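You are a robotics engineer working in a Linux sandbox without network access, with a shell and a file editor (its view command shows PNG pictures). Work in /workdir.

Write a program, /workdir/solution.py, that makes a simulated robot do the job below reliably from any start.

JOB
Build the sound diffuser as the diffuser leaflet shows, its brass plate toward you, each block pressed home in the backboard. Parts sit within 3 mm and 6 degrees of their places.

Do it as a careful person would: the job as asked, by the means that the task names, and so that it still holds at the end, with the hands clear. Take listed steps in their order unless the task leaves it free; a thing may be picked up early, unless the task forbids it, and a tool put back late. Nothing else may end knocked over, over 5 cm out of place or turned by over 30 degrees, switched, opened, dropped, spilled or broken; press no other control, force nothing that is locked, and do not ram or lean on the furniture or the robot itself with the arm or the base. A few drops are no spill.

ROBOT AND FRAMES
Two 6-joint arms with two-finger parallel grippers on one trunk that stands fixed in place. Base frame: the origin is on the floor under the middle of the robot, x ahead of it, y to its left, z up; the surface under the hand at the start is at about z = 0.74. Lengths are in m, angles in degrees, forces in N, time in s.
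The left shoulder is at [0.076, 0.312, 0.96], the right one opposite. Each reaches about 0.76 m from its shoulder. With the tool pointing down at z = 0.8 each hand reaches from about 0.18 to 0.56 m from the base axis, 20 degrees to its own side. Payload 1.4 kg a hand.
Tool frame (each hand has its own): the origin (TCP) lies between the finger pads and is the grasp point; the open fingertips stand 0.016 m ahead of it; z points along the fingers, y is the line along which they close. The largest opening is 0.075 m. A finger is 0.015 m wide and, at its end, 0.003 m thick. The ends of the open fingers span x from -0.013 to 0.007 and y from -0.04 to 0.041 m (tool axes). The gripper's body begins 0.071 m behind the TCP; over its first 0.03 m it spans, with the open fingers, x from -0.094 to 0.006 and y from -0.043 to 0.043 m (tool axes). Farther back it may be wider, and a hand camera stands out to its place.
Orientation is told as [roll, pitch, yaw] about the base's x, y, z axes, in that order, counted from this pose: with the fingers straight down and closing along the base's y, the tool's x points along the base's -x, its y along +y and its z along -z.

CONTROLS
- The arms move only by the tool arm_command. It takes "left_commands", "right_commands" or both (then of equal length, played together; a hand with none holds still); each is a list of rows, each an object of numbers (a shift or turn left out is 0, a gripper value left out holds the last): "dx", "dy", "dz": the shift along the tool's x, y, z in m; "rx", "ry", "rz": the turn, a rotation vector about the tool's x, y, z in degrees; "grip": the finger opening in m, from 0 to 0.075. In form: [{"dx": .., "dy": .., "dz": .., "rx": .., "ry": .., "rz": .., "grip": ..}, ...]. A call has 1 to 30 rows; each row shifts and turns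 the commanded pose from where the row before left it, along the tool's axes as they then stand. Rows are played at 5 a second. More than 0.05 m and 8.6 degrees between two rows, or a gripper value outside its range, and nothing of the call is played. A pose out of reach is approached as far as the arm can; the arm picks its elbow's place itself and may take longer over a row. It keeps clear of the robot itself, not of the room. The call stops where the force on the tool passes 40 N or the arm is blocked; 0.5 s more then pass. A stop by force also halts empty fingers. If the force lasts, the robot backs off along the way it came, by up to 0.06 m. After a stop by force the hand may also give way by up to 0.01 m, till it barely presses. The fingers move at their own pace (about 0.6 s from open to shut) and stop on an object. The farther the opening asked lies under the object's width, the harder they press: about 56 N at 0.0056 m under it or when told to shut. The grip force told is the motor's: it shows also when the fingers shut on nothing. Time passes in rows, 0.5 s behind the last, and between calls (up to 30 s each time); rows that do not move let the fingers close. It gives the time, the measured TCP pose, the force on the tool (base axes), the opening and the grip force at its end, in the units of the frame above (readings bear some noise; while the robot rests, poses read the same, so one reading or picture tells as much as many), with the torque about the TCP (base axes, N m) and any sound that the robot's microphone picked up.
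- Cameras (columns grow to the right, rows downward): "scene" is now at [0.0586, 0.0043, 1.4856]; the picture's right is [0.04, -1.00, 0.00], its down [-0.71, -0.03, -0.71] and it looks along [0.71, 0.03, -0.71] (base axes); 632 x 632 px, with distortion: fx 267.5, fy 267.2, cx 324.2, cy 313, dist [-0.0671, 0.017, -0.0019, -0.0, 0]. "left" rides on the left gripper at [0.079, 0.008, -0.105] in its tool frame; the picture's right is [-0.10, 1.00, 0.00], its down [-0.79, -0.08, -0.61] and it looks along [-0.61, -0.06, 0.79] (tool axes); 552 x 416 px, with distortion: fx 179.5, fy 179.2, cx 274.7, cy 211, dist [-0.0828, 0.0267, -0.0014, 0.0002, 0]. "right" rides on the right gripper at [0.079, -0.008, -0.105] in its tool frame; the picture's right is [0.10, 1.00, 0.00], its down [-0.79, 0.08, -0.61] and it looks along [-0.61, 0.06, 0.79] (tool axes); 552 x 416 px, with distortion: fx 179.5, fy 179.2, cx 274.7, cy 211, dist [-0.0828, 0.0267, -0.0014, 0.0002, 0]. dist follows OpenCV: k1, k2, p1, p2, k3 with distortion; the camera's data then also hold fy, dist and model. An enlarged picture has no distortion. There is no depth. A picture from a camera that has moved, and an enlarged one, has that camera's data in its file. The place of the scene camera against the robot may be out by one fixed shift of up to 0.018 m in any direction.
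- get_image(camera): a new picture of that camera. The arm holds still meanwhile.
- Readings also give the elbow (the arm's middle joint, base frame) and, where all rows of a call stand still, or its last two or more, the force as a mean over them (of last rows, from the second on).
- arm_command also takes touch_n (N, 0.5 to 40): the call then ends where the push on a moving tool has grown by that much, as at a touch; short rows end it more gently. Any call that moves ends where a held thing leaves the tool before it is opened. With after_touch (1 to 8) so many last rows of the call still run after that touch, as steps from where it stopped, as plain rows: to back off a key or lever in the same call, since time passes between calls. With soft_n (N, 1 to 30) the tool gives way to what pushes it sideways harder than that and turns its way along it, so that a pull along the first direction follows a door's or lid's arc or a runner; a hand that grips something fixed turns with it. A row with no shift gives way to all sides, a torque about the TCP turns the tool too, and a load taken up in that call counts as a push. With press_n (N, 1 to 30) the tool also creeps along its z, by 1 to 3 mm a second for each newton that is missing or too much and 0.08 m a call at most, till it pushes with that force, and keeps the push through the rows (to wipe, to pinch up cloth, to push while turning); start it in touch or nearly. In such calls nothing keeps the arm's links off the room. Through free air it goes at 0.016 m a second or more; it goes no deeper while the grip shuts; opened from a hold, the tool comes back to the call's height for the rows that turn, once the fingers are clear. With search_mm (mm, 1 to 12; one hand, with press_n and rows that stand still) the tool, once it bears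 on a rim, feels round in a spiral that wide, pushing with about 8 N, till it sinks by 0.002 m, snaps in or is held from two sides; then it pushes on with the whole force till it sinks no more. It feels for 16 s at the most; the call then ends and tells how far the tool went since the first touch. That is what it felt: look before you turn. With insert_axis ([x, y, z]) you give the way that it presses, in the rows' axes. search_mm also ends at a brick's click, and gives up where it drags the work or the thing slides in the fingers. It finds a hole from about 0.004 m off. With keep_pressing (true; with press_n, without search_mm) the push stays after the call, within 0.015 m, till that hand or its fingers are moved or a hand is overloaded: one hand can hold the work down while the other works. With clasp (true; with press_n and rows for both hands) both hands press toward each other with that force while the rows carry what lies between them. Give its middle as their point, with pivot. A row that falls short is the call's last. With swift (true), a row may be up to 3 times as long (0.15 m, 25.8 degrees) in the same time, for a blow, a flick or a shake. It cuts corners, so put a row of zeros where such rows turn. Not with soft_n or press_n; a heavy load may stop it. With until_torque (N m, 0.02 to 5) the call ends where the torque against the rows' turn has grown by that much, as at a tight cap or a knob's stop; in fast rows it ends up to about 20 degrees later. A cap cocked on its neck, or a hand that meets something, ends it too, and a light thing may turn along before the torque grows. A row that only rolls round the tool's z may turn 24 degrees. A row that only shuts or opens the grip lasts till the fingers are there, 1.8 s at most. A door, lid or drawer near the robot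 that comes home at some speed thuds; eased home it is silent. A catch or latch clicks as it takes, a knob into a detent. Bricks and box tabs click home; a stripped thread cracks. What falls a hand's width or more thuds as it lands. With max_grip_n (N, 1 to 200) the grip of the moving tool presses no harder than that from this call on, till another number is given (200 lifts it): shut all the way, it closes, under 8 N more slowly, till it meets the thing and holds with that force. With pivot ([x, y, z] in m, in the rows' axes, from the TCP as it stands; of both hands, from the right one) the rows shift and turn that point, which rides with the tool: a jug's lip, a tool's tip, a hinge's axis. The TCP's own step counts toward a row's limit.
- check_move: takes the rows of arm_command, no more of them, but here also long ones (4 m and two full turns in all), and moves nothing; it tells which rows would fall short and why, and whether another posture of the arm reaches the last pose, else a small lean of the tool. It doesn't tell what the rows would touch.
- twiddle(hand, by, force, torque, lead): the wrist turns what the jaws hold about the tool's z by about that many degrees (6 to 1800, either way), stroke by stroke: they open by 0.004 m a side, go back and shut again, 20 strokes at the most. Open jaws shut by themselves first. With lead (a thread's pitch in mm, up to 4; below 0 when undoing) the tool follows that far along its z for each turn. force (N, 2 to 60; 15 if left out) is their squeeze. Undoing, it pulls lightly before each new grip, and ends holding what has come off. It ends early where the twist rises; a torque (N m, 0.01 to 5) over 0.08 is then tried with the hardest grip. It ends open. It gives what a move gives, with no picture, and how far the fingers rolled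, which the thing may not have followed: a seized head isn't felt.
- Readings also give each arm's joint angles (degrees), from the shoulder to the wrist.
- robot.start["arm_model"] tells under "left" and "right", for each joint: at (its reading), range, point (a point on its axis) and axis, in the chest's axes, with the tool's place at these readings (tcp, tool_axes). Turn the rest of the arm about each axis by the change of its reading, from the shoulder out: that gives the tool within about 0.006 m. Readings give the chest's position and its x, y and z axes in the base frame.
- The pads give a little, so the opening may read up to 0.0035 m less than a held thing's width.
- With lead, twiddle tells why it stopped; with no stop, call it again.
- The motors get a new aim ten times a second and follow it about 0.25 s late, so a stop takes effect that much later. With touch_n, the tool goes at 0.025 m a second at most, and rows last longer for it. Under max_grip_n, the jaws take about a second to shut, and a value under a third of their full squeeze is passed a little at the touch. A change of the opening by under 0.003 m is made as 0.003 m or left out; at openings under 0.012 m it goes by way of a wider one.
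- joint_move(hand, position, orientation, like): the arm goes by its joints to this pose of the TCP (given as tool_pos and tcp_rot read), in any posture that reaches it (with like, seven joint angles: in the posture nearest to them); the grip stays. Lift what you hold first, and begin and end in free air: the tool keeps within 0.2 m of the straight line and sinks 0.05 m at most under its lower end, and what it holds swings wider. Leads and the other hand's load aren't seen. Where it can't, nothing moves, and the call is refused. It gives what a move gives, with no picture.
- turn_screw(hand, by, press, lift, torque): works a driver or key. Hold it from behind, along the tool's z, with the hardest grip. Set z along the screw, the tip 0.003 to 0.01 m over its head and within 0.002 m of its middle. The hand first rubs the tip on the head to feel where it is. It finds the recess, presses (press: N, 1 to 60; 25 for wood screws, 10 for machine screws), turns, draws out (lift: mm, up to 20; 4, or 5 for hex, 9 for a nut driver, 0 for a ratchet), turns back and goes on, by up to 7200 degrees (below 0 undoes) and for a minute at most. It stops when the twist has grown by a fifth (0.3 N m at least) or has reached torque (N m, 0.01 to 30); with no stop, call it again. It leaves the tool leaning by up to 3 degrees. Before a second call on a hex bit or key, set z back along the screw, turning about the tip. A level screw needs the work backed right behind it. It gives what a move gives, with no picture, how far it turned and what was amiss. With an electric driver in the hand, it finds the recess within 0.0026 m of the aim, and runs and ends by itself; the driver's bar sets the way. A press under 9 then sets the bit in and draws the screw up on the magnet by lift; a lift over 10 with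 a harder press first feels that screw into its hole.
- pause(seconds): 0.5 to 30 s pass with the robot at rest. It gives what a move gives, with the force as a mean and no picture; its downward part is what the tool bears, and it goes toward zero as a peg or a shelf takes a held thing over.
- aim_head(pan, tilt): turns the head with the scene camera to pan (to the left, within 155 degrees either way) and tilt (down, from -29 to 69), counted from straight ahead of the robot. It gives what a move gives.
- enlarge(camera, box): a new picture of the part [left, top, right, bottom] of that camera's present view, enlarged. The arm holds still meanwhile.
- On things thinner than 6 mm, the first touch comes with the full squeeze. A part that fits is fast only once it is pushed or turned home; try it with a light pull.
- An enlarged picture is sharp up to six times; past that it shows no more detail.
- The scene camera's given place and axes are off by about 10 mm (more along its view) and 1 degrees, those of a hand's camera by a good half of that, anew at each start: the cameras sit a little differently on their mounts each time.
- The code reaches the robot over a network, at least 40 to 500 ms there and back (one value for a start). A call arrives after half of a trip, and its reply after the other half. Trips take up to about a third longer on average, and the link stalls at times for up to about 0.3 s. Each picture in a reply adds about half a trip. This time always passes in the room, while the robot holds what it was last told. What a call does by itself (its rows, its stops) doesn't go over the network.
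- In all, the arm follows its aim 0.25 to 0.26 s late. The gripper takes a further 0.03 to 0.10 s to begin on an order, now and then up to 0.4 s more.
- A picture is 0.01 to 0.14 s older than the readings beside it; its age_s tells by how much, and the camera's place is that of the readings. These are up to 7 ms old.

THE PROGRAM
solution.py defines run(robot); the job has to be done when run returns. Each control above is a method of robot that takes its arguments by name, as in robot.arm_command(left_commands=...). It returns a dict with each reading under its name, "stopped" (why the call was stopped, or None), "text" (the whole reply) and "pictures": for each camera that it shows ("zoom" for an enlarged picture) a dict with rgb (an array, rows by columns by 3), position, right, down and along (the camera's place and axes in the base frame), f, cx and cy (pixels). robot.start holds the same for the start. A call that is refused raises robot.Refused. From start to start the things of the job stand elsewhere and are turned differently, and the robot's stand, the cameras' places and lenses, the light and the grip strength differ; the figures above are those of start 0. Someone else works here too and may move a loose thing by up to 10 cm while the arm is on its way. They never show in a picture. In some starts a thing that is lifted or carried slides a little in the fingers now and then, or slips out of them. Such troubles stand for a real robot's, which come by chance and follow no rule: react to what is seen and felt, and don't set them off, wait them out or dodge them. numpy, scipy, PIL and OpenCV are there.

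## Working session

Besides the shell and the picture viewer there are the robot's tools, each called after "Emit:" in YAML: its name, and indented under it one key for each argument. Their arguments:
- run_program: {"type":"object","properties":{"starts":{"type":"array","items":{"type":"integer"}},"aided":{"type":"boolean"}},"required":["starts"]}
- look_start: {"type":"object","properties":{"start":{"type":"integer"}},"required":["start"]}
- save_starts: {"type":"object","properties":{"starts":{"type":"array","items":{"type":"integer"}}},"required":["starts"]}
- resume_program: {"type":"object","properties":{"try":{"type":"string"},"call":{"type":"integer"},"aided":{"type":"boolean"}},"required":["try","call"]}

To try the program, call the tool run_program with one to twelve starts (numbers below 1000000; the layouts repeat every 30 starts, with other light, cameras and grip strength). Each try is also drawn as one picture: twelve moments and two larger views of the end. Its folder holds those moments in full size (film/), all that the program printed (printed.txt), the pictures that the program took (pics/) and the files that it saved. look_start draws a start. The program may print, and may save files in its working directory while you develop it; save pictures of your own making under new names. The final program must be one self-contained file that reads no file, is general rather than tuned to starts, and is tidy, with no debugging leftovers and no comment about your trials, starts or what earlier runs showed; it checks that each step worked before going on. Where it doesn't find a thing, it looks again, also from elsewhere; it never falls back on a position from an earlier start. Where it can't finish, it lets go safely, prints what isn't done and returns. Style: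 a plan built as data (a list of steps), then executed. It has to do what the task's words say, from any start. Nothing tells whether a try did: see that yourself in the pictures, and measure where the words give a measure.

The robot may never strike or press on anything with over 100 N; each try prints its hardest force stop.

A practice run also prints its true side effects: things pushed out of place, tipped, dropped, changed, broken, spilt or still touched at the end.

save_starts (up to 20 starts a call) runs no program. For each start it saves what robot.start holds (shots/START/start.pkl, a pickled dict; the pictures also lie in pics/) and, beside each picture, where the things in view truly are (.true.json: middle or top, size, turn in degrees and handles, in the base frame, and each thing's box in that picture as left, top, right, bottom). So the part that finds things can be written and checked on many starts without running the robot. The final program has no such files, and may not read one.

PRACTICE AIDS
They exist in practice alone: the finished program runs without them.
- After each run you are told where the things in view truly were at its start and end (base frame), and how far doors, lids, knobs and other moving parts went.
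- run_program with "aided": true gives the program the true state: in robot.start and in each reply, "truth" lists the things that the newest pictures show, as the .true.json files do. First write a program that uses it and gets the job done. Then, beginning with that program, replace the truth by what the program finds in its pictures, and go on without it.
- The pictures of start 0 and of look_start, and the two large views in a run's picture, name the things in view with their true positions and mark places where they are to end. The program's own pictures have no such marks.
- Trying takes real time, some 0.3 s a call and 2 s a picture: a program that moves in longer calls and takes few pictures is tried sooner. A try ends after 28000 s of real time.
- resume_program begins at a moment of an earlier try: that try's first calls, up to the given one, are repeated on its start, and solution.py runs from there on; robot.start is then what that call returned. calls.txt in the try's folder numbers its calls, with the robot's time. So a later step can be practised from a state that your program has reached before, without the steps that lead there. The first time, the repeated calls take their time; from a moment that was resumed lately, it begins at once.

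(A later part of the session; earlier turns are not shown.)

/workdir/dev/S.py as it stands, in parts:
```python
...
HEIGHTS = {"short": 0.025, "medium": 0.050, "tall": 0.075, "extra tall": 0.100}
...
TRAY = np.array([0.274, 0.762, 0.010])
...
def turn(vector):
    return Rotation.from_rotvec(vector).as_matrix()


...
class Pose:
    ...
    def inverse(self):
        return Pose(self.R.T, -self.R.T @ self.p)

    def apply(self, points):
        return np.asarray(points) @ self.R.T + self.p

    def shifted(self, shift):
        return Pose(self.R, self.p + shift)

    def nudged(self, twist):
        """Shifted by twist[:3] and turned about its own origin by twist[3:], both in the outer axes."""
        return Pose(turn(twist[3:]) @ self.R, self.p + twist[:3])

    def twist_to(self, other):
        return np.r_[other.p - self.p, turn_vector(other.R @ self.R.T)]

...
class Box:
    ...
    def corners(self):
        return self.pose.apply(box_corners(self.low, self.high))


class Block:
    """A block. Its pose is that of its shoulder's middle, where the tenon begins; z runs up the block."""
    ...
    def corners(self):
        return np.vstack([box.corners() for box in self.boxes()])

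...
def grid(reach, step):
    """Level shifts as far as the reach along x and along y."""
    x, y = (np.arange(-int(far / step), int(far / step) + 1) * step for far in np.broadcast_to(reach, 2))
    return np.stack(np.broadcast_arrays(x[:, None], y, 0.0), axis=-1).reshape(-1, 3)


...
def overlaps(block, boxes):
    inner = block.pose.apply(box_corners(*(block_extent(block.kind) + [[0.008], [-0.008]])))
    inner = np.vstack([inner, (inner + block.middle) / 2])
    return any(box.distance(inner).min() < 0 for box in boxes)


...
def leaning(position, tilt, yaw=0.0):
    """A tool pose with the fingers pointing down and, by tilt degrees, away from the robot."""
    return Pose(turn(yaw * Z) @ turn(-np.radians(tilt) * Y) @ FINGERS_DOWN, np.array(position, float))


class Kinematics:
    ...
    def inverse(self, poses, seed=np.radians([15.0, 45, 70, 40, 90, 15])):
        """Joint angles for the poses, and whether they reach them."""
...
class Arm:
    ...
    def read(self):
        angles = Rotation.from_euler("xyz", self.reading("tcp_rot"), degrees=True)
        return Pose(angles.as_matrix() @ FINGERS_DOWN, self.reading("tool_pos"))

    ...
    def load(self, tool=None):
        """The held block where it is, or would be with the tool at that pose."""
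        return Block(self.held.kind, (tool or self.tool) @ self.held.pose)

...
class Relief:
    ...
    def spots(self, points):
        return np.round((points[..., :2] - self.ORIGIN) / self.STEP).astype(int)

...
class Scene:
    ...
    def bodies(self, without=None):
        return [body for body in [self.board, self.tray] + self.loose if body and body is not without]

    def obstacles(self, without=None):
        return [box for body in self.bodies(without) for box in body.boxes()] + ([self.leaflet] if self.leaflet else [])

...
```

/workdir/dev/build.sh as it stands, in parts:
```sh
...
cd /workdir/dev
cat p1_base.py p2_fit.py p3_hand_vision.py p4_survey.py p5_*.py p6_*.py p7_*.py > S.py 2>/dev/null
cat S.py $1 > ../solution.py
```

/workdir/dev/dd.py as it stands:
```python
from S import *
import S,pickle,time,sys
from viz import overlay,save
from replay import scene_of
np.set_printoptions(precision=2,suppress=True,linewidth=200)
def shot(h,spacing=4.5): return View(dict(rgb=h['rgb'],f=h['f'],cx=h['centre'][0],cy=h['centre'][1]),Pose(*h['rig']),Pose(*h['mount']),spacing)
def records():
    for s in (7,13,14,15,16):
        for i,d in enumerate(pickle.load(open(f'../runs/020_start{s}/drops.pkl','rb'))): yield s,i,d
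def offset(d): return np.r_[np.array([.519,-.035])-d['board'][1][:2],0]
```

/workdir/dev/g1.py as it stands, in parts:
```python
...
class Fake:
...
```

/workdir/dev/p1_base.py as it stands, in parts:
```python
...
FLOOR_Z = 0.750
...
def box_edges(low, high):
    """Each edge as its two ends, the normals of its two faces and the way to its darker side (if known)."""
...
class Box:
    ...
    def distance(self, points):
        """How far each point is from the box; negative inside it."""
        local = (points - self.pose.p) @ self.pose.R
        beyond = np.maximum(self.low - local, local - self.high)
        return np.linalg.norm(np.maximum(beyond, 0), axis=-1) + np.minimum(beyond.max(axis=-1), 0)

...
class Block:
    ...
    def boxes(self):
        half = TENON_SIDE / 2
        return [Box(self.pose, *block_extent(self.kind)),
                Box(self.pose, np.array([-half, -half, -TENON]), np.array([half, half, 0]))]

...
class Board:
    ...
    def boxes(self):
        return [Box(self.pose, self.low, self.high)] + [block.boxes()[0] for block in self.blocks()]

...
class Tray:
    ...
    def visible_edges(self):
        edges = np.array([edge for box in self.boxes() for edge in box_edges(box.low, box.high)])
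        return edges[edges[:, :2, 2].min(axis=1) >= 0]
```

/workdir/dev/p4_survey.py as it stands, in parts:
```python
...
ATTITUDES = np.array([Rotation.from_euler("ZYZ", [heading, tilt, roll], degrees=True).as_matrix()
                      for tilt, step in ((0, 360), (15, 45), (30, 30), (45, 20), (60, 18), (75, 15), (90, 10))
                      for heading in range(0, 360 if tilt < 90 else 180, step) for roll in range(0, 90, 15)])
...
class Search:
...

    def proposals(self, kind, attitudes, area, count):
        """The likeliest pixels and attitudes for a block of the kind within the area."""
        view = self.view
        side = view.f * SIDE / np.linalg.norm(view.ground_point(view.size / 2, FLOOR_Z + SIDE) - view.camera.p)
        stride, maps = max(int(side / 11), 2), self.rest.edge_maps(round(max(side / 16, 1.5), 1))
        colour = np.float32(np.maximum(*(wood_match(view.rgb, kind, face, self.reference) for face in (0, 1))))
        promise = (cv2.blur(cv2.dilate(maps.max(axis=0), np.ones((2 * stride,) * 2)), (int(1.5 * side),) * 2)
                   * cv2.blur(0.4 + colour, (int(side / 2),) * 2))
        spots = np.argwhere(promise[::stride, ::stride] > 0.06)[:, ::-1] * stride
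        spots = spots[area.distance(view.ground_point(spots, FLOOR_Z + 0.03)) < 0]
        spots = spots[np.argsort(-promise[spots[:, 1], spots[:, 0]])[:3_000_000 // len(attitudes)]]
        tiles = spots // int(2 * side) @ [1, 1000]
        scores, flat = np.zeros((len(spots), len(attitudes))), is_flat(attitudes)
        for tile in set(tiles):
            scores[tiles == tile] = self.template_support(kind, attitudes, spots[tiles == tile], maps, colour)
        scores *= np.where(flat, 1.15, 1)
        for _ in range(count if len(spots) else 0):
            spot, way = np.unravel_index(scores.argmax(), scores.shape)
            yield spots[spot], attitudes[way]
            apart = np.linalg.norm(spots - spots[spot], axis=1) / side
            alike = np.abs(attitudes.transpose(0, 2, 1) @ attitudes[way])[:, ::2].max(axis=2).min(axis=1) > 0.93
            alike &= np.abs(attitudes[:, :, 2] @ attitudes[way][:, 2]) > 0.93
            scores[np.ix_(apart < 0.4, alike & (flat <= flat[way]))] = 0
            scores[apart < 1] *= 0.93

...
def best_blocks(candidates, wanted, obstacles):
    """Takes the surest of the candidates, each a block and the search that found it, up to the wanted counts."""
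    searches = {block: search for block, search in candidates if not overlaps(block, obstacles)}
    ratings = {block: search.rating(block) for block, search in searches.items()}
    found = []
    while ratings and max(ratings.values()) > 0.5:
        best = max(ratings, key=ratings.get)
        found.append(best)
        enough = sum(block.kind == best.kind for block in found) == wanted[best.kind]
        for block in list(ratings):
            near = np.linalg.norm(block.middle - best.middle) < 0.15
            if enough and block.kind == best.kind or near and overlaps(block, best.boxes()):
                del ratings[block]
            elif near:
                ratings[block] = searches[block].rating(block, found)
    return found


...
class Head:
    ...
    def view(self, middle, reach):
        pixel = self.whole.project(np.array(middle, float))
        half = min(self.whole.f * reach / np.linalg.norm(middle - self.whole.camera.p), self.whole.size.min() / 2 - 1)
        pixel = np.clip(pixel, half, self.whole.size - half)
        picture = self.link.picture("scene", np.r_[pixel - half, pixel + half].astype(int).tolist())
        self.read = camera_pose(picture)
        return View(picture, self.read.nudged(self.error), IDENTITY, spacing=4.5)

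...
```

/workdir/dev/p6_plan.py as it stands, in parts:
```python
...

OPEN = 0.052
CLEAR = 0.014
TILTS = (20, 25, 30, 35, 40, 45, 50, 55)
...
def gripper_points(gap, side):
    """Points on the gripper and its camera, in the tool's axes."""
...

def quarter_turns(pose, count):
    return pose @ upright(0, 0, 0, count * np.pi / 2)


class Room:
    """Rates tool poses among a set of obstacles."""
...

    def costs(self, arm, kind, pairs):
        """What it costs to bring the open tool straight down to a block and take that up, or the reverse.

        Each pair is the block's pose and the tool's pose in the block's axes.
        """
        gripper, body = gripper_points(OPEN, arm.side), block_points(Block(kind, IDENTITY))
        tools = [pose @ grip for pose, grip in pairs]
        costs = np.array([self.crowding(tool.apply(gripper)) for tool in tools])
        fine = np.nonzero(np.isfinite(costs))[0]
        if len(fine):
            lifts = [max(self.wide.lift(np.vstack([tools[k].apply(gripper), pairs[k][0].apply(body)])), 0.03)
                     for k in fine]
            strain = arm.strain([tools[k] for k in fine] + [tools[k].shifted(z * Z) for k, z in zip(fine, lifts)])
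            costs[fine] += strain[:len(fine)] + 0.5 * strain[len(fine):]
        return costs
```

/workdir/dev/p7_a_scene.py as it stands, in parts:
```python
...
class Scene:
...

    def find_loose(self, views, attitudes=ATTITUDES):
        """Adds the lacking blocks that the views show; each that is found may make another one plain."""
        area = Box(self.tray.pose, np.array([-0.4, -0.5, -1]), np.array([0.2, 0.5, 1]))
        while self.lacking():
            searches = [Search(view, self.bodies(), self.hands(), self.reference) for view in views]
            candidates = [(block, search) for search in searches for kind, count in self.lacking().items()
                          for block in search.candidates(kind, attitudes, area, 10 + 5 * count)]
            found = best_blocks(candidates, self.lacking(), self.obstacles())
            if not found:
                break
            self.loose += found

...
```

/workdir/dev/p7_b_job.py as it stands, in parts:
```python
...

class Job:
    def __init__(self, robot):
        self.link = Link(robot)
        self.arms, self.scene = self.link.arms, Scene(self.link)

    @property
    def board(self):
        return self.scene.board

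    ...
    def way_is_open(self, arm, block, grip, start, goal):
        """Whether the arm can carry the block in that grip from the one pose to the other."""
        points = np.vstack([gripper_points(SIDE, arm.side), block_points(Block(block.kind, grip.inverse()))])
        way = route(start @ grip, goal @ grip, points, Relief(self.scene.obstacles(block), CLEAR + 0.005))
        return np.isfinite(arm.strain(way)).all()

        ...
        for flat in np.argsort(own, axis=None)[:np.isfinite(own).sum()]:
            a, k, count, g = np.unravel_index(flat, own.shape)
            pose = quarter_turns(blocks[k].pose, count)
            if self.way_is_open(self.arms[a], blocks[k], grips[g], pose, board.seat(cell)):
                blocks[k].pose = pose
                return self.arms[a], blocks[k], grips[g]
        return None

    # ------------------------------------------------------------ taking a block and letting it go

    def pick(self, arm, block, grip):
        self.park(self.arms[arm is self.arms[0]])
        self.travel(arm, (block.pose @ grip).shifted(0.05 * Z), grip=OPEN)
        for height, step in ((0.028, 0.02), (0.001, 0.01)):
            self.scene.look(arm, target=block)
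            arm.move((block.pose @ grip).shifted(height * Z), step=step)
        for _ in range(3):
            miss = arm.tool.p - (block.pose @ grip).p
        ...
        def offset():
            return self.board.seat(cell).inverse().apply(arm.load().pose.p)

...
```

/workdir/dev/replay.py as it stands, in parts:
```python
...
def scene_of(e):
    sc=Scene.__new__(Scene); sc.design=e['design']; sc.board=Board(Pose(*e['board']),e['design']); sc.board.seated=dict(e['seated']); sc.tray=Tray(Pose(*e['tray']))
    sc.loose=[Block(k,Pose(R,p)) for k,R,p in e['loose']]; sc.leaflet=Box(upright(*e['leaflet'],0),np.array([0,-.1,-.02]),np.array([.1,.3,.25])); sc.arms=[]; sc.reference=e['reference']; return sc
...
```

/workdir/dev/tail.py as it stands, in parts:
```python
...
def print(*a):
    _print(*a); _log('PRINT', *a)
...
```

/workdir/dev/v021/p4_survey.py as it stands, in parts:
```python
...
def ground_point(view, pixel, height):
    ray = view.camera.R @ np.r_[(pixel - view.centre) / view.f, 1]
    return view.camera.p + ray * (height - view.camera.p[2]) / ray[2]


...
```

```bash
cd /workdir/dev; python3 - <<'E'
s=open('p1_base.py').read()
s=s.replace('''        edges = np.array([edge for box in self.boxes() for edge in box_edges(box.low, box.high)])
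        return edges[edges[:, :2, 2].min(axis=1) >= 0]
''','''        return np.concatenate([box_edges(box.low, box.high) for box in self.boxes()])
''');open('p1_base.py','w').write(s)
s=open('p4_survey.py').read()
s=s.replace("spots = spots[area.distance(view.ground_point(spots, FLOOR_Z + 0.03)) < 0]","spots = spots[within(view.ground_point(spots, FLOOR_Z + 0.03))]")
s=s.replace("attitudes, area, count","attitudes, within, count").replace("for a block of the kind within the area.","for a block of the kind, among the places that pass the test.")
s=s.replace("best = max(ratings, key=ratings.get)\n        found.append(best)","best = max(ratings, key=lambda block: (ratings[block] > 0.5) * (ratings[block] + 1.2 * block.height))\n        found.append(best)")
s=s.replace('''up to the wanted counts."""''','''up to the wanted counts.

    Longer blocks go first where it is close, since the end of one can pass for a shorter block.
    """''')
open('p4_survey.py','w').write(s)
s=open('p7_a_scene.py').read()
s=s.replace('''    def find_loose(self, views, attitudes=ATTITUDES):''','''    def near_tray(self, points):
        area = Box(self.tray.pose, np.array([-0.4, -0.5, -1]), np.array([0.2, 0.5, 1]))
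        return (area.distance(points) < 0) & (self.leaflet.distance(points) > 0.015)

    def find_loose(self, views, attitudes=ATTITUDES):''')
s=s.replace('''        area = Box(self.tray.pose, np.array([-0.4, -0.5, -1]), np.array([0.2, 0.5, 1]))
        while''','''        while''').replace("attitudes, area, 10 + 5 * count","attitudes, self.near_tray, 20 + 4 * count")
open('p7_a_scene.py','w').write(s)
E
./build.sh tail.py; export OMP_NUM_THREADS=1 OPENBLAS_NUM_THREADS=1; (timeout 570 python3 g2.py '(7,13)' 0 > f2_0.txt 2>&1 &  timeout 570 python3 g2.py '(14,15,16)' 1 > f2_1.txt 2>&1; wait); cat f2_0.txt f2_1.txt | grep -E "BAD|lacking \{'|lost \['|stale \['|rror"; timeout 300 python3 g1.py
```

```text
13 7 3s ['s34 BAD 33 [-5.  0.  8.]'] lacking {} lost [] stale []
15 3 3s ['e106 BAD 90 [-8. -0.  8.]'] lacking {} lost [] stale []
15 4 4s [] lacking {'medium': 1} lost [] stale []
15 5 9s ['t126 BAD 60 [-12.  -1.  -8.]'] lacking {'medium': 1} lost [] stale []
15 6 9s ['t90'] lacking {'medium': 1} lost [] stale []
15 7 9s ['t90', 't123 BAD 67 [-23.   6. -10.]'] lacking {'medium': 1} lost [] stale []
16 1 9s ['t90', 't0', 'e90 BAD 76 [ 1. -2. 18.]'] lacking {} lost [] stale []
021_start9 14 14 views 1 5.3s max [3.6 1.9 4. ] rms [2.3 0.8 2.3]
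021_start7 14 14 views 1 5.2s max [3.8 2.7 3.9] rms [2.2 1.3 2. ]
021_start17 14 14 views 1 5.1s max [1.7 1.3 4.7] rms [0.8 0.6 2.4]
021_start14 14 14 views 1 5.2s max [5.4 2.1 4.3] rms [3.4 1.3 1.7]
020_start5 14 14 views 1 5.1s max [2.3 2.  4.7] rms [1.3 0.9 2.2]
020_start4 14 14 views 1 5.4s max [7.  3.  4.8] rms [4.2 1.8 1.8]
020_start19 14 14 views 1 5.5s max [2.9 2.3 4.2] rms [1.6 1.1 1.9]
020_start18 14 14 views 1 6.0s max [4.9 3.  4.5] rms [2.4 2.3 1.9]
020_start16 14 14 views 1 5.7s max [4.  2.3 4.6] rms [2.8 1.1 2.4]
020_start15 14 14 views 1 5.3s max [2.4 1.3 4.3] rms [1.2 0.6 2.4]
020_start13 14 14 views 1 5.4s max [5.2 2.6 3.9] rms [3.3 1.2 2.2]
020_start0 14 14 views 1 5.4s max [3.9 3.3 4. ] rms [2.3 1.8 1.9]
018_start2 14 14 views 1 5.2s max [1.  1.8 3.9] rms [0.6 0.9 1.8]
017_start1 14 14 views 1 5.3s max [2.2 3.5 3.5] rms [1.1 2.2 1.7]
016_start8 14 14 views 1 5.6s max [3.3 1.4 4.3] rms [1.8 0.8 1.8]
016_start6 14 14 views 1 5.5s max [2.8 2.4 4.2] rms [1.5 1.3 2.3]
016_start12 14 14 views 1 4.9s max [3.2 2.6 4.1] rms [1.5 2.  1.9]
016_start11 14 14 views 1 4.9s max [3.2 2.3 4.5] rms [1.8 1.6 2. ]
016_start10 14 14 views 1 4.7s max [3.6 1.7 5. ] rms [2.2 0.9 2.7]
```

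```bash
cd /workdir/dev; python3 - <<'E'
s=open('p6_plan.py').read()
s=s.replace('''def quarter_turns(pose, count):''','''def side_grips(kind):
    """Tool poses, in a block's axes, that hold it from any direction at either end or the middle; and their costs."""
    height = HEIGHTS[kind]
    options = list(itertools.product(range(-175, 180, 10), {0.0125, height / 2, height - 0.0125}, (0.007, 0.013)))
    return ([leaning([0, 0, along], tilt) @ Pose(np.eye(3), -back * Z) for tilt, along, back in options],
            np.array([200 * back + 10 * (height - along) for _, along, back in options]))


def points_down(tool):
    return tool.R[2, 2] < -np.cos(np.radians(56))


def squared_up(held):
    """The pose of a block in the tool's axes after the fingers have shut on it: they turn it and centre it."""
    R = turn(np.cross(held.R[:, 1], Y))
    R = turn(np.cross(R @ held.R[:, 1], Y)) @ R
    return Pose(R @ held.R, R @ held.p * [1, 0, 1])


def quarter_turns(pose, count):''')
s=s.replace("def costs(self, arm, kind, pairs):","def costs(self, arm, kind, pairs, opening=OPEN):").replace("gripper, body = gripper_points(OPEN, arm.side)","gripper, body = gripper_points(opening, arm.side)")
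s=s.replace("OPEN = 0.052\n","OPEN, WIDE_OPEN = 0.052, 0.074\n")
open('p6_plan.py','w').write(s)

s=open('p7_b_job.py').read()
s=s.replace('''    # ------------------------------------------------------------ taking a block and letting it go
''','''    def takes(self, block, wanted):
        """The ways to take a block however it lies, with a grip that passes the test; the cheapest first.

        Where the hand cannot be turned square to the block, it comes askew and wide open, and shutting turns the block.
        """
        room, others = Room(self.scene.obstacles()), self.scene.obstacles(without=block)
        grips = [(grip, cost) for grip, cost in zip(*side_grips(block.kind)) if wanted(grip)]
        takes = []
        for skew, opening, extra in ((0, OPEN + 0.002, 0), (0, WIDE_OPEN, 1.5), (25, WIDE_OPEN, 6), (-25, WIDE_OPEN, 6)):
            options = []
            for count, (grip, cost) in itertools.product(range(4), grips):
                pose = quarter_turns(block.pose, count)
                tool = (pose @ grip).nudged(np.radians([0, 0, 0, 0, 0, skew]))
                if points_down(tool) and not (skew and overlaps(Block(block.kind, tool @ grip.inverse()), others)):
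                    options.append((pose, pose.inverse() @ tool, cost + extra + 3 * (1 + tool.R[2, 2])))
            for arm in self.arms:
                costs = room.costs(arm, block.kind, [option[:2] for option in options], opening)
                takes += [Take(arm, block, pose, grip, opening, cost + more)
                          for (pose, grip, cost), more in zip(options, costs) if np.isfinite(more)]
        return sorted(takes, key=lambda take: take.cost)

    def places(self, block, attitudes, near):
        """Poses for the block on free spots of the table in front of the tray, and what each costs."""
        tray = self.scene.tray.pose
        spots = tray.apply(grid((0.025, 0.36), 0.06) + [-TRAY[0] / 2 - 0.09, 0, -TRAY[2]])
        others = [box for other in self.scene.loose if other is not block for box in other.boxes()]
        places = []
        for spot, attitude in itertools.product(spots, attitudes):
            if all(box.distance(spot + 0.02 * Z) > 0.08 for box in others):
                placed = Block(block.kind, Pose(tray.R @ attitude, spot - tray.R @ attitude[:, 2] * block.height / 2))
                places.append((placed.pose.shifted((spot[2] - placed.corners()[:, 2].min()) * Z), 15 * abs(spot[1] - near)))
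        return places

    def best_place(self, arm, block, grip, start, attitudes, near):
        """The cost and the pose of the best place that the block can be carried to from the start, in that grip."""
        places = [(pose, cost) for pose, cost in self.places(block, attitudes, near) if points_down(pose @ grip)]
        costs = Room(self.scene.obstacles(without=block)).costs(arm, block.kind, [(pose, grip) for pose, _ in places])
        costs += [cost + 0.5 * np.sum(start.twist_to(pose)[3:] ** 2) for pose, cost in places]
        for k in np.argsort(costs)[:min(np.isfinite(costs).sum(), 6)]:
            if self.way_is_open(arm, block, grip, start, places[k][0]):
                return costs[k], places[k][0]
        return np.inf, None

    def plan_move(self, block, near):
        """How to take the block so as to stand it up in the open; failing that, to lay it where that can be done."""
        for attitudes in (STANDING, LYING):
            takes = self.takes(block, lambda grip: any(points_down(Pose(R @ grip.R, grip.p)) for R in attitudes))
            best, least = None, np.inf
            for take in takes[:16]:
                grip = squared_up(take.grip.inverse()).inverse()
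                cost = take.cost + self.best_place(take.arm, block, grip, take.pose @ take.grip @ grip.inverse(),
                                                   attitudes, near)[0]
                if cost < least:
                    best, least = take, cost
            if best:
                return best
        return None

    # ------------------------------------------------------------ taking a block and letting it go
''')
s=s.replace('''class Job:''','''STANDING = [turn(np.radians(yaw) * Z) for yaw in range(0, 360, 30)]
LYING = [turn(yaw * Z) @ turn(pitch * Y) for yaw in (0, np.pi) for pitch in (-np.pi / 2, np.pi / 2)]


@dataclass
class Take:
    """How an arm is to take a block: the block's pose with the chosen sides along y, and the tool's pose in that."""
    arm: Arm
    block: Block
    pose: Pose
    grip: Pose
    opening: float = OPEN
    cost: float = 0.0


class Job:''')
open('p7_b_job.py','w').write(s)
E
./build.sh tail.py
cat > h1.py <<'E'
from dd import *
from g1 import Fake
from g2 import centre
F={**pickle.load(open('found0.pkl','rb')),**pickle.load(open('found1.pkl','rb'))}
def job_for(d):
    job=Job(Fake(0,[])); sc=scene_of(d); sc.arms=job.arms; job.scene=sc; W=Pose(np.eye(3),offset(d))
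    for b in sc.bodies()+[sc.leaflet]: b.pose=W@b.pose
    return job,W
def desc(job,b,take,near):
    if not take: return 'NONE'
    T=take.pose@take.grip; grip=squared_up(take.grip.inverse()).inverse(); start=T@grip.inverse()
    for name,A in (('stand',STANDING),('lie',LYING)):
        c,goal=job.best_place(take.arm,b,grip,start,A,near)
        if goal: break
    G=goal@grip
    return f"{take.arm.hand} cost {take.cost:.1f} open {take.opening} skew {np.degrees(np.arccos(min(1,take.grip.R[1,1]))):.0f} yaw {np.degrees(T.yaw):.0f} tilt {np.degrees(np.arccos(-T.R[2,2]))*np.sign(T.R[2,0]*-1):.0f} -> {name} {goal.p[:2]} yaw {np.degrees(G.yaw):.0f} tilt {np.degrees(np.arccos(-G.R[2,2]))*np.sign(G.R[2,0]*-1):.0f} cost {c:.1f}"
if __name__=='__main__':
  for s,i,d in records():
    if s not in eval(sys.argv[1]): continue
    old=[p for k,R,p in F[s,i-1]] if i else []
    new=[(k,R,p) for k,R,p in F[s,i] if not any(np.allclose(p,q) for q in old)]
    job,W=job_for(d); B=[Block(k,W@Pose(R,p)) for k,R,p in new]; job.scene.loose+=B
    for b in B:
        t0=time.time(); take=job.plan_move(b,0.0)
        print(s,i,b.kind[0],b.middle,'tilt',round(np.degrees(np.arccos(np.clip(b.pose.R[2,2],-1,1)))),'head',round(np.degrees(np.arctan2(b.pose.R[1,2],b.pose.R[0,2]))),'|',desc(job,b,take,0.0),f'{time.time()-t0:.0f}s',flush=True)
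E
export OMP_NUM_THREADS=1 OPENBLAS_NUM_THREADS=1; (timeout 570 python3 h1.py '(7,13)' > f2_0.txt 2>&1 &  timeout 570 python3 h1.py '(14,15,16)' > f2_1.txt 2>&1; wait); cat f2_0.txt f2_1.txt
```

```text
7 0 e [0.5 0.1 0.8] tilt 0 head 0 | left cost 2.1 open 0.054 skew 0 yaw 1 tilt 35 -> stand [0.3 0. ] yaw -0 tilt 35 cost 0.4 2s
7 1 t [ 0.5 -0.3  0.8] tilt 90 head -165 | right cost 2.1 open 0.054 skew 0 yaw 15 tilt 35 -> stand [0.3 0. ] yaw -60 tilt -55 cost 2.3 1s
7 1 t [ 0.7 -0.3  0.8] tilt 90 head -3 | right cost 2.7 open 0.054 skew 0 yaw -3 tilt 45 -> lie [0.3 0. ] yaw -0 tilt 45 cost 0.4 1s
7 1 e [ 0.6 -0.4  0.8] tilt 90 head 144 | right cost 2.1 open 0.054 skew 0 yaw -36 tilt 35 -> stand [0.3 0. ] yaw -60 tilt -55 cost 1.7 1s
7 1 t [ 0.4 -0.3  0.8] tilt 90 head 148 | right cost 2.4 open 0.054 skew 0 yaw -32 tilt 45 -> stand [0.3 0. ] yaw -60 tilt -45 cost 1.7 2s
7 2 e [0.2 0.  0.8] tilt 90 head -125 | left cost 2.1 open 0.054 skew 0 yaw -125 tilt -35 -> stand [0.3 0. ] yaw -120 tilt 55 cost 1.7 1s
7 3 t [0.3 0.1 0.8] tilt 90 head 136 | left cost 2.1 open 0.054 skew 0 yaw -44 tilt 35 -> stand [0.3 0. ] yaw 60 tilt -55 cost 2.9 1s
7 4 m [ 0.6 -0.1  0.8] tilt 90 head -11 | right cost 3.5 open 0.054 skew 0 yaw -11 tilt 25 -> lie [0.3 0. ] yaw -0 tilt 25 cost 0.4 1s
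13 0 m [ 0.5 -0.2  0.8] tilt 90 head -90 | right cost 1.6 open 0.054 skew 0 yaw 90 tilt -5 -> lie [ 0.4 -0. ] yaw -1 tilt -5 cost 1.7 1s
13 1 e [ 0.5 -0.4  0.8] tilt 0 head 0 | right cost 1.8 open 0.054 skew 0 yaw 6 tilt 25 -> stand [ 0.3 -0. ] yaw -1 tilt 25 cost 0.4 2s
13 2 t [0.7 0.1 0.8] tilt 90 head -135 | NONE 1s
13 3 s [0.5 0.1 0.8] tilt 90 head -66 | right cost 11.5 open 0.074 skew 25 yaw 89 tilt 45 -> stand [ 0.3 -0. ] yaw 119 tilt -45 cost 2.0 0s
13 4 s [ 0.5 -0.2  0.8] tilt 0 head 0 | right cost 1.5 open 0.054 skew 0 yaw 94 tilt -5 -> stand [ 0.3 -0. ] yaw 89 tilt -5 cost 0.4 2s
13 5 t [ 0.6 -0.1  0.8] tilt 90 head 88 | left cost 10.9 open 0.074 skew 25 yaw -67 tilt 55 -> stand [0.3 0. ] yaw -121 tilt -35 cost 2.0 1s
13 6 s [ 0.5 -0.1  0.8] tilt 0 head 0 | right cost 1.6 open 0.054 skew 0 yaw -1 tilt 15 -> stand [ 0.3 -0. ] yaw -1 tilt 15 cost 0.4 2s
13 7 s [0.5 0.  0.8] tilt 33 head -128 | left cost 4.4 open 0.074 skew 0 yaw 90 tilt -28 -> stand [0.3 0.1] yaw 89 tilt -45 cost 1.5 2s
13 8 e [0.6 0.1 0.8] tilt 103 head 109 | left cost 7.7 open 0.054 skew 0 yaw 108 tilt -48 -> stand [ 0.3 -0. ] yaw 29 tilt 55 cost 2.8 1s
13 9 t [ 0.4 -0.2  0.8] tilt 90 head 94 | right cost 4.3 open 0.054 skew 0 yaw 94 tilt -35 -> stand [ 0.3 -0. ] yaw 89 tilt 55 cost 1.7 1s
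14 0 m [ 0.5 -0.2  0.8] tilt 90 head -88 | right cost 7.4 open 0.054 skew 0 yaw -88 tilt 25 -> lie [0.3 0. ] yaw 1 tilt 25 cost 1.5 1s
14 1 t [0.5 0.1 0.8] tilt 90 head -178 | left cost 3.1 open 0.054 skew 0 yaw 2 tilt 35 -> stand [ 0.3 -0. ] yaw 61 tilt -55 cost 2.2 1s
14 1 m [0.4 0.1 0.8] tilt 90 head -174 | left cost 3.1 open 0.054 skew 0 yaw 6 tilt 35 -> stand [0.3 0.1] yaw 91 tilt -55 cost 3.3 2s
14 2 e [ 0.5 -0.3  0.8] tilt 0 head 0 | right cost 1.8 open 0.054 skew 0 yaw 6 tilt 25 -> stand [0.3 0. ] yaw 1 tilt 25 cost 0.3 2s
14 3 t [ 0.3 -0.1  0.8] tilt 90 head -52 | right cost 2.3 open 0.054 skew 0 yaw 128 tilt 35 -> stand [0.3 0. ] yaw 151 tilt -55 cost 1.6 1s
14 3 s [ 0.4 -0.2  0.8] tilt 180 head -10 | right cost 4.3 open 0.054 skew 0 yaw -100 tilt -35 -> lie [0.3 0. ] yaw 1 tilt 55 cost 2.7 1s
14 4 m [ 0.7 -0.1  0.8] tilt 90 head -148 | right cost 5.5 open 0.054 skew 0 yaw 32 tilt 45 -> stand [ 0.3 -0. ] yaw 121 tilt -45 cost 2.8 1s
14 5 e [0.6 0.1 0.8] tilt 0 head 0 | left cost 2.4 open 0.054 skew 0 yaw 1 tilt 45 -> stand [0.3 0. ] yaw 1 tilt 45 cost 0.3 2s
14 6 t [ 0.6 -0.2  0.8] tilt 90 head -90 | right cost 10.0 open 0.074 skew 25 yaw 65 tilt 25 -> lie [0.4 0. ] yaw 1 tilt 25 cost 0.9 1s
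14 7 e [0.6 0.1 0.8] tilt 90 head -42 | left cost 4.0 open 0.054 skew 0 yaw -42 tilt 55 -> lie [0.3 0. ] yaw 1 tilt 55 cost 0.6 1s
14 7 e [0.6 0.2 0.8] tilt 90 head 96 | left cost 4.7 open 0.054 skew 0 yaw 96 tilt -35 -> stand [0.3 0. ] yaw 31 tilt 55 cost 2.0 1s
15 0 e [0.5 0.1 0.8] tilt 0 head 0 | left cost 2.1 open 0.054 skew 0 yaw 2 tilt 35 -> stand [0.3 0. ] yaw 0 tilt 35 cost 0.3 2s
15 1 e [ 0.3 -0.4  0.8] tilt 90 head 125 | right cost 3.1 open 0.054 skew 0 yaw -55 tilt 35 -> stand [0.3 0. ] yaw -60 tilt -55 cost 1.6 1s
15 2 t [ 0.6 -0.1  0.8] tilt 20 head 93 | right cost 5.1 open 0.054 skew 0 yaw -90 tilt -25 -> stand [ 0.3 -0.1] yaw -90 tilt -45 cost 1.5 2s
15 3 e [0.6 0.1 0.8] tilt 90 head 103 | left cost 2.4 open 0.054 skew 0 yaw 103 tilt -35 -> stand [0.3 0. ] yaw 30 tilt 55 cost 2.2 1s
15 5 t [0.4 0.  0.8] tilt 60 head 0 | left cost 4.2 open 0.054 skew 0 yaw 0 tilt -5 -> stand [0.3 0. ] yaw 0 tilt 55 cost 0.9 1s
15 6 t [ 0.5 -0.   0.8] tilt 90 head 61 | left cost 14.4 open 0.074 skew 25 yaw -94 tilt 35 -> stand [0.3 0. ] yaw -150 tilt -55 cost 1.9 0s
15 7 t [ 0.3 -0.   0.8] tilt 90 head 128 | right cost 2.1 open 0.054 skew 0 yaw 128 tilt -35 -> stand [ 0.3 -0.1] yaw 120 tilt 55 cost 2.7 1s
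15 7 t [0.4 0.  0.8] tilt 67 head -16 | right cost 5.1 open 0.054 skew 0 yaw -16 tilt -12 -> stand [0.3 0.1] yaw 0 tilt 55 cost 2.9 1s
16 0 e [ 0.5 -0.2  0.8] tilt 0 head 0 | right cost 1.8 open 0.054 skew 0 yaw 4 tilt 25 -> stand [0.3 0. ] yaw 1 tilt 25 cost 0.4 2s
16 1 t [ 0.5 -0.2  0.8] tilt 90 head -78 | right cost 20.9 open 0.074 skew 25 yaw 77 tilt 45 -> stand [ 0.3 -0. ] yaw 121 tilt -45 cost 2.0 0s
16 1 t [ 0.4 -0.3  0.8] tilt 0 head 0 | right cost 9.4 open 0.074 skew 25 yaw -19 tilt 45 -> stand [0.3 0. ] yaw -29 tilt 45 cost 0.4 2s
16 1 e [ 0.5 -0.3  0.8] tilt 76 head -120 | NONE 1s
16 2 e [0.3 0.2 0.8] tilt 90 head -112 | left cost 2.4 open 0.054 skew 0 yaw -112 tilt -45 -> stand [0.3 0. ] yaw -119 tilt 45 cost 1.6 1s
16 3 e [0.6 0.2 0.8] tilt 90 head 72 | left cost 12.6 open 0.074 skew 25 yaw -83 tilt 45 -> stand [0.3 0. ] yaw -119 tilt -45 cost 2.1 1s
```

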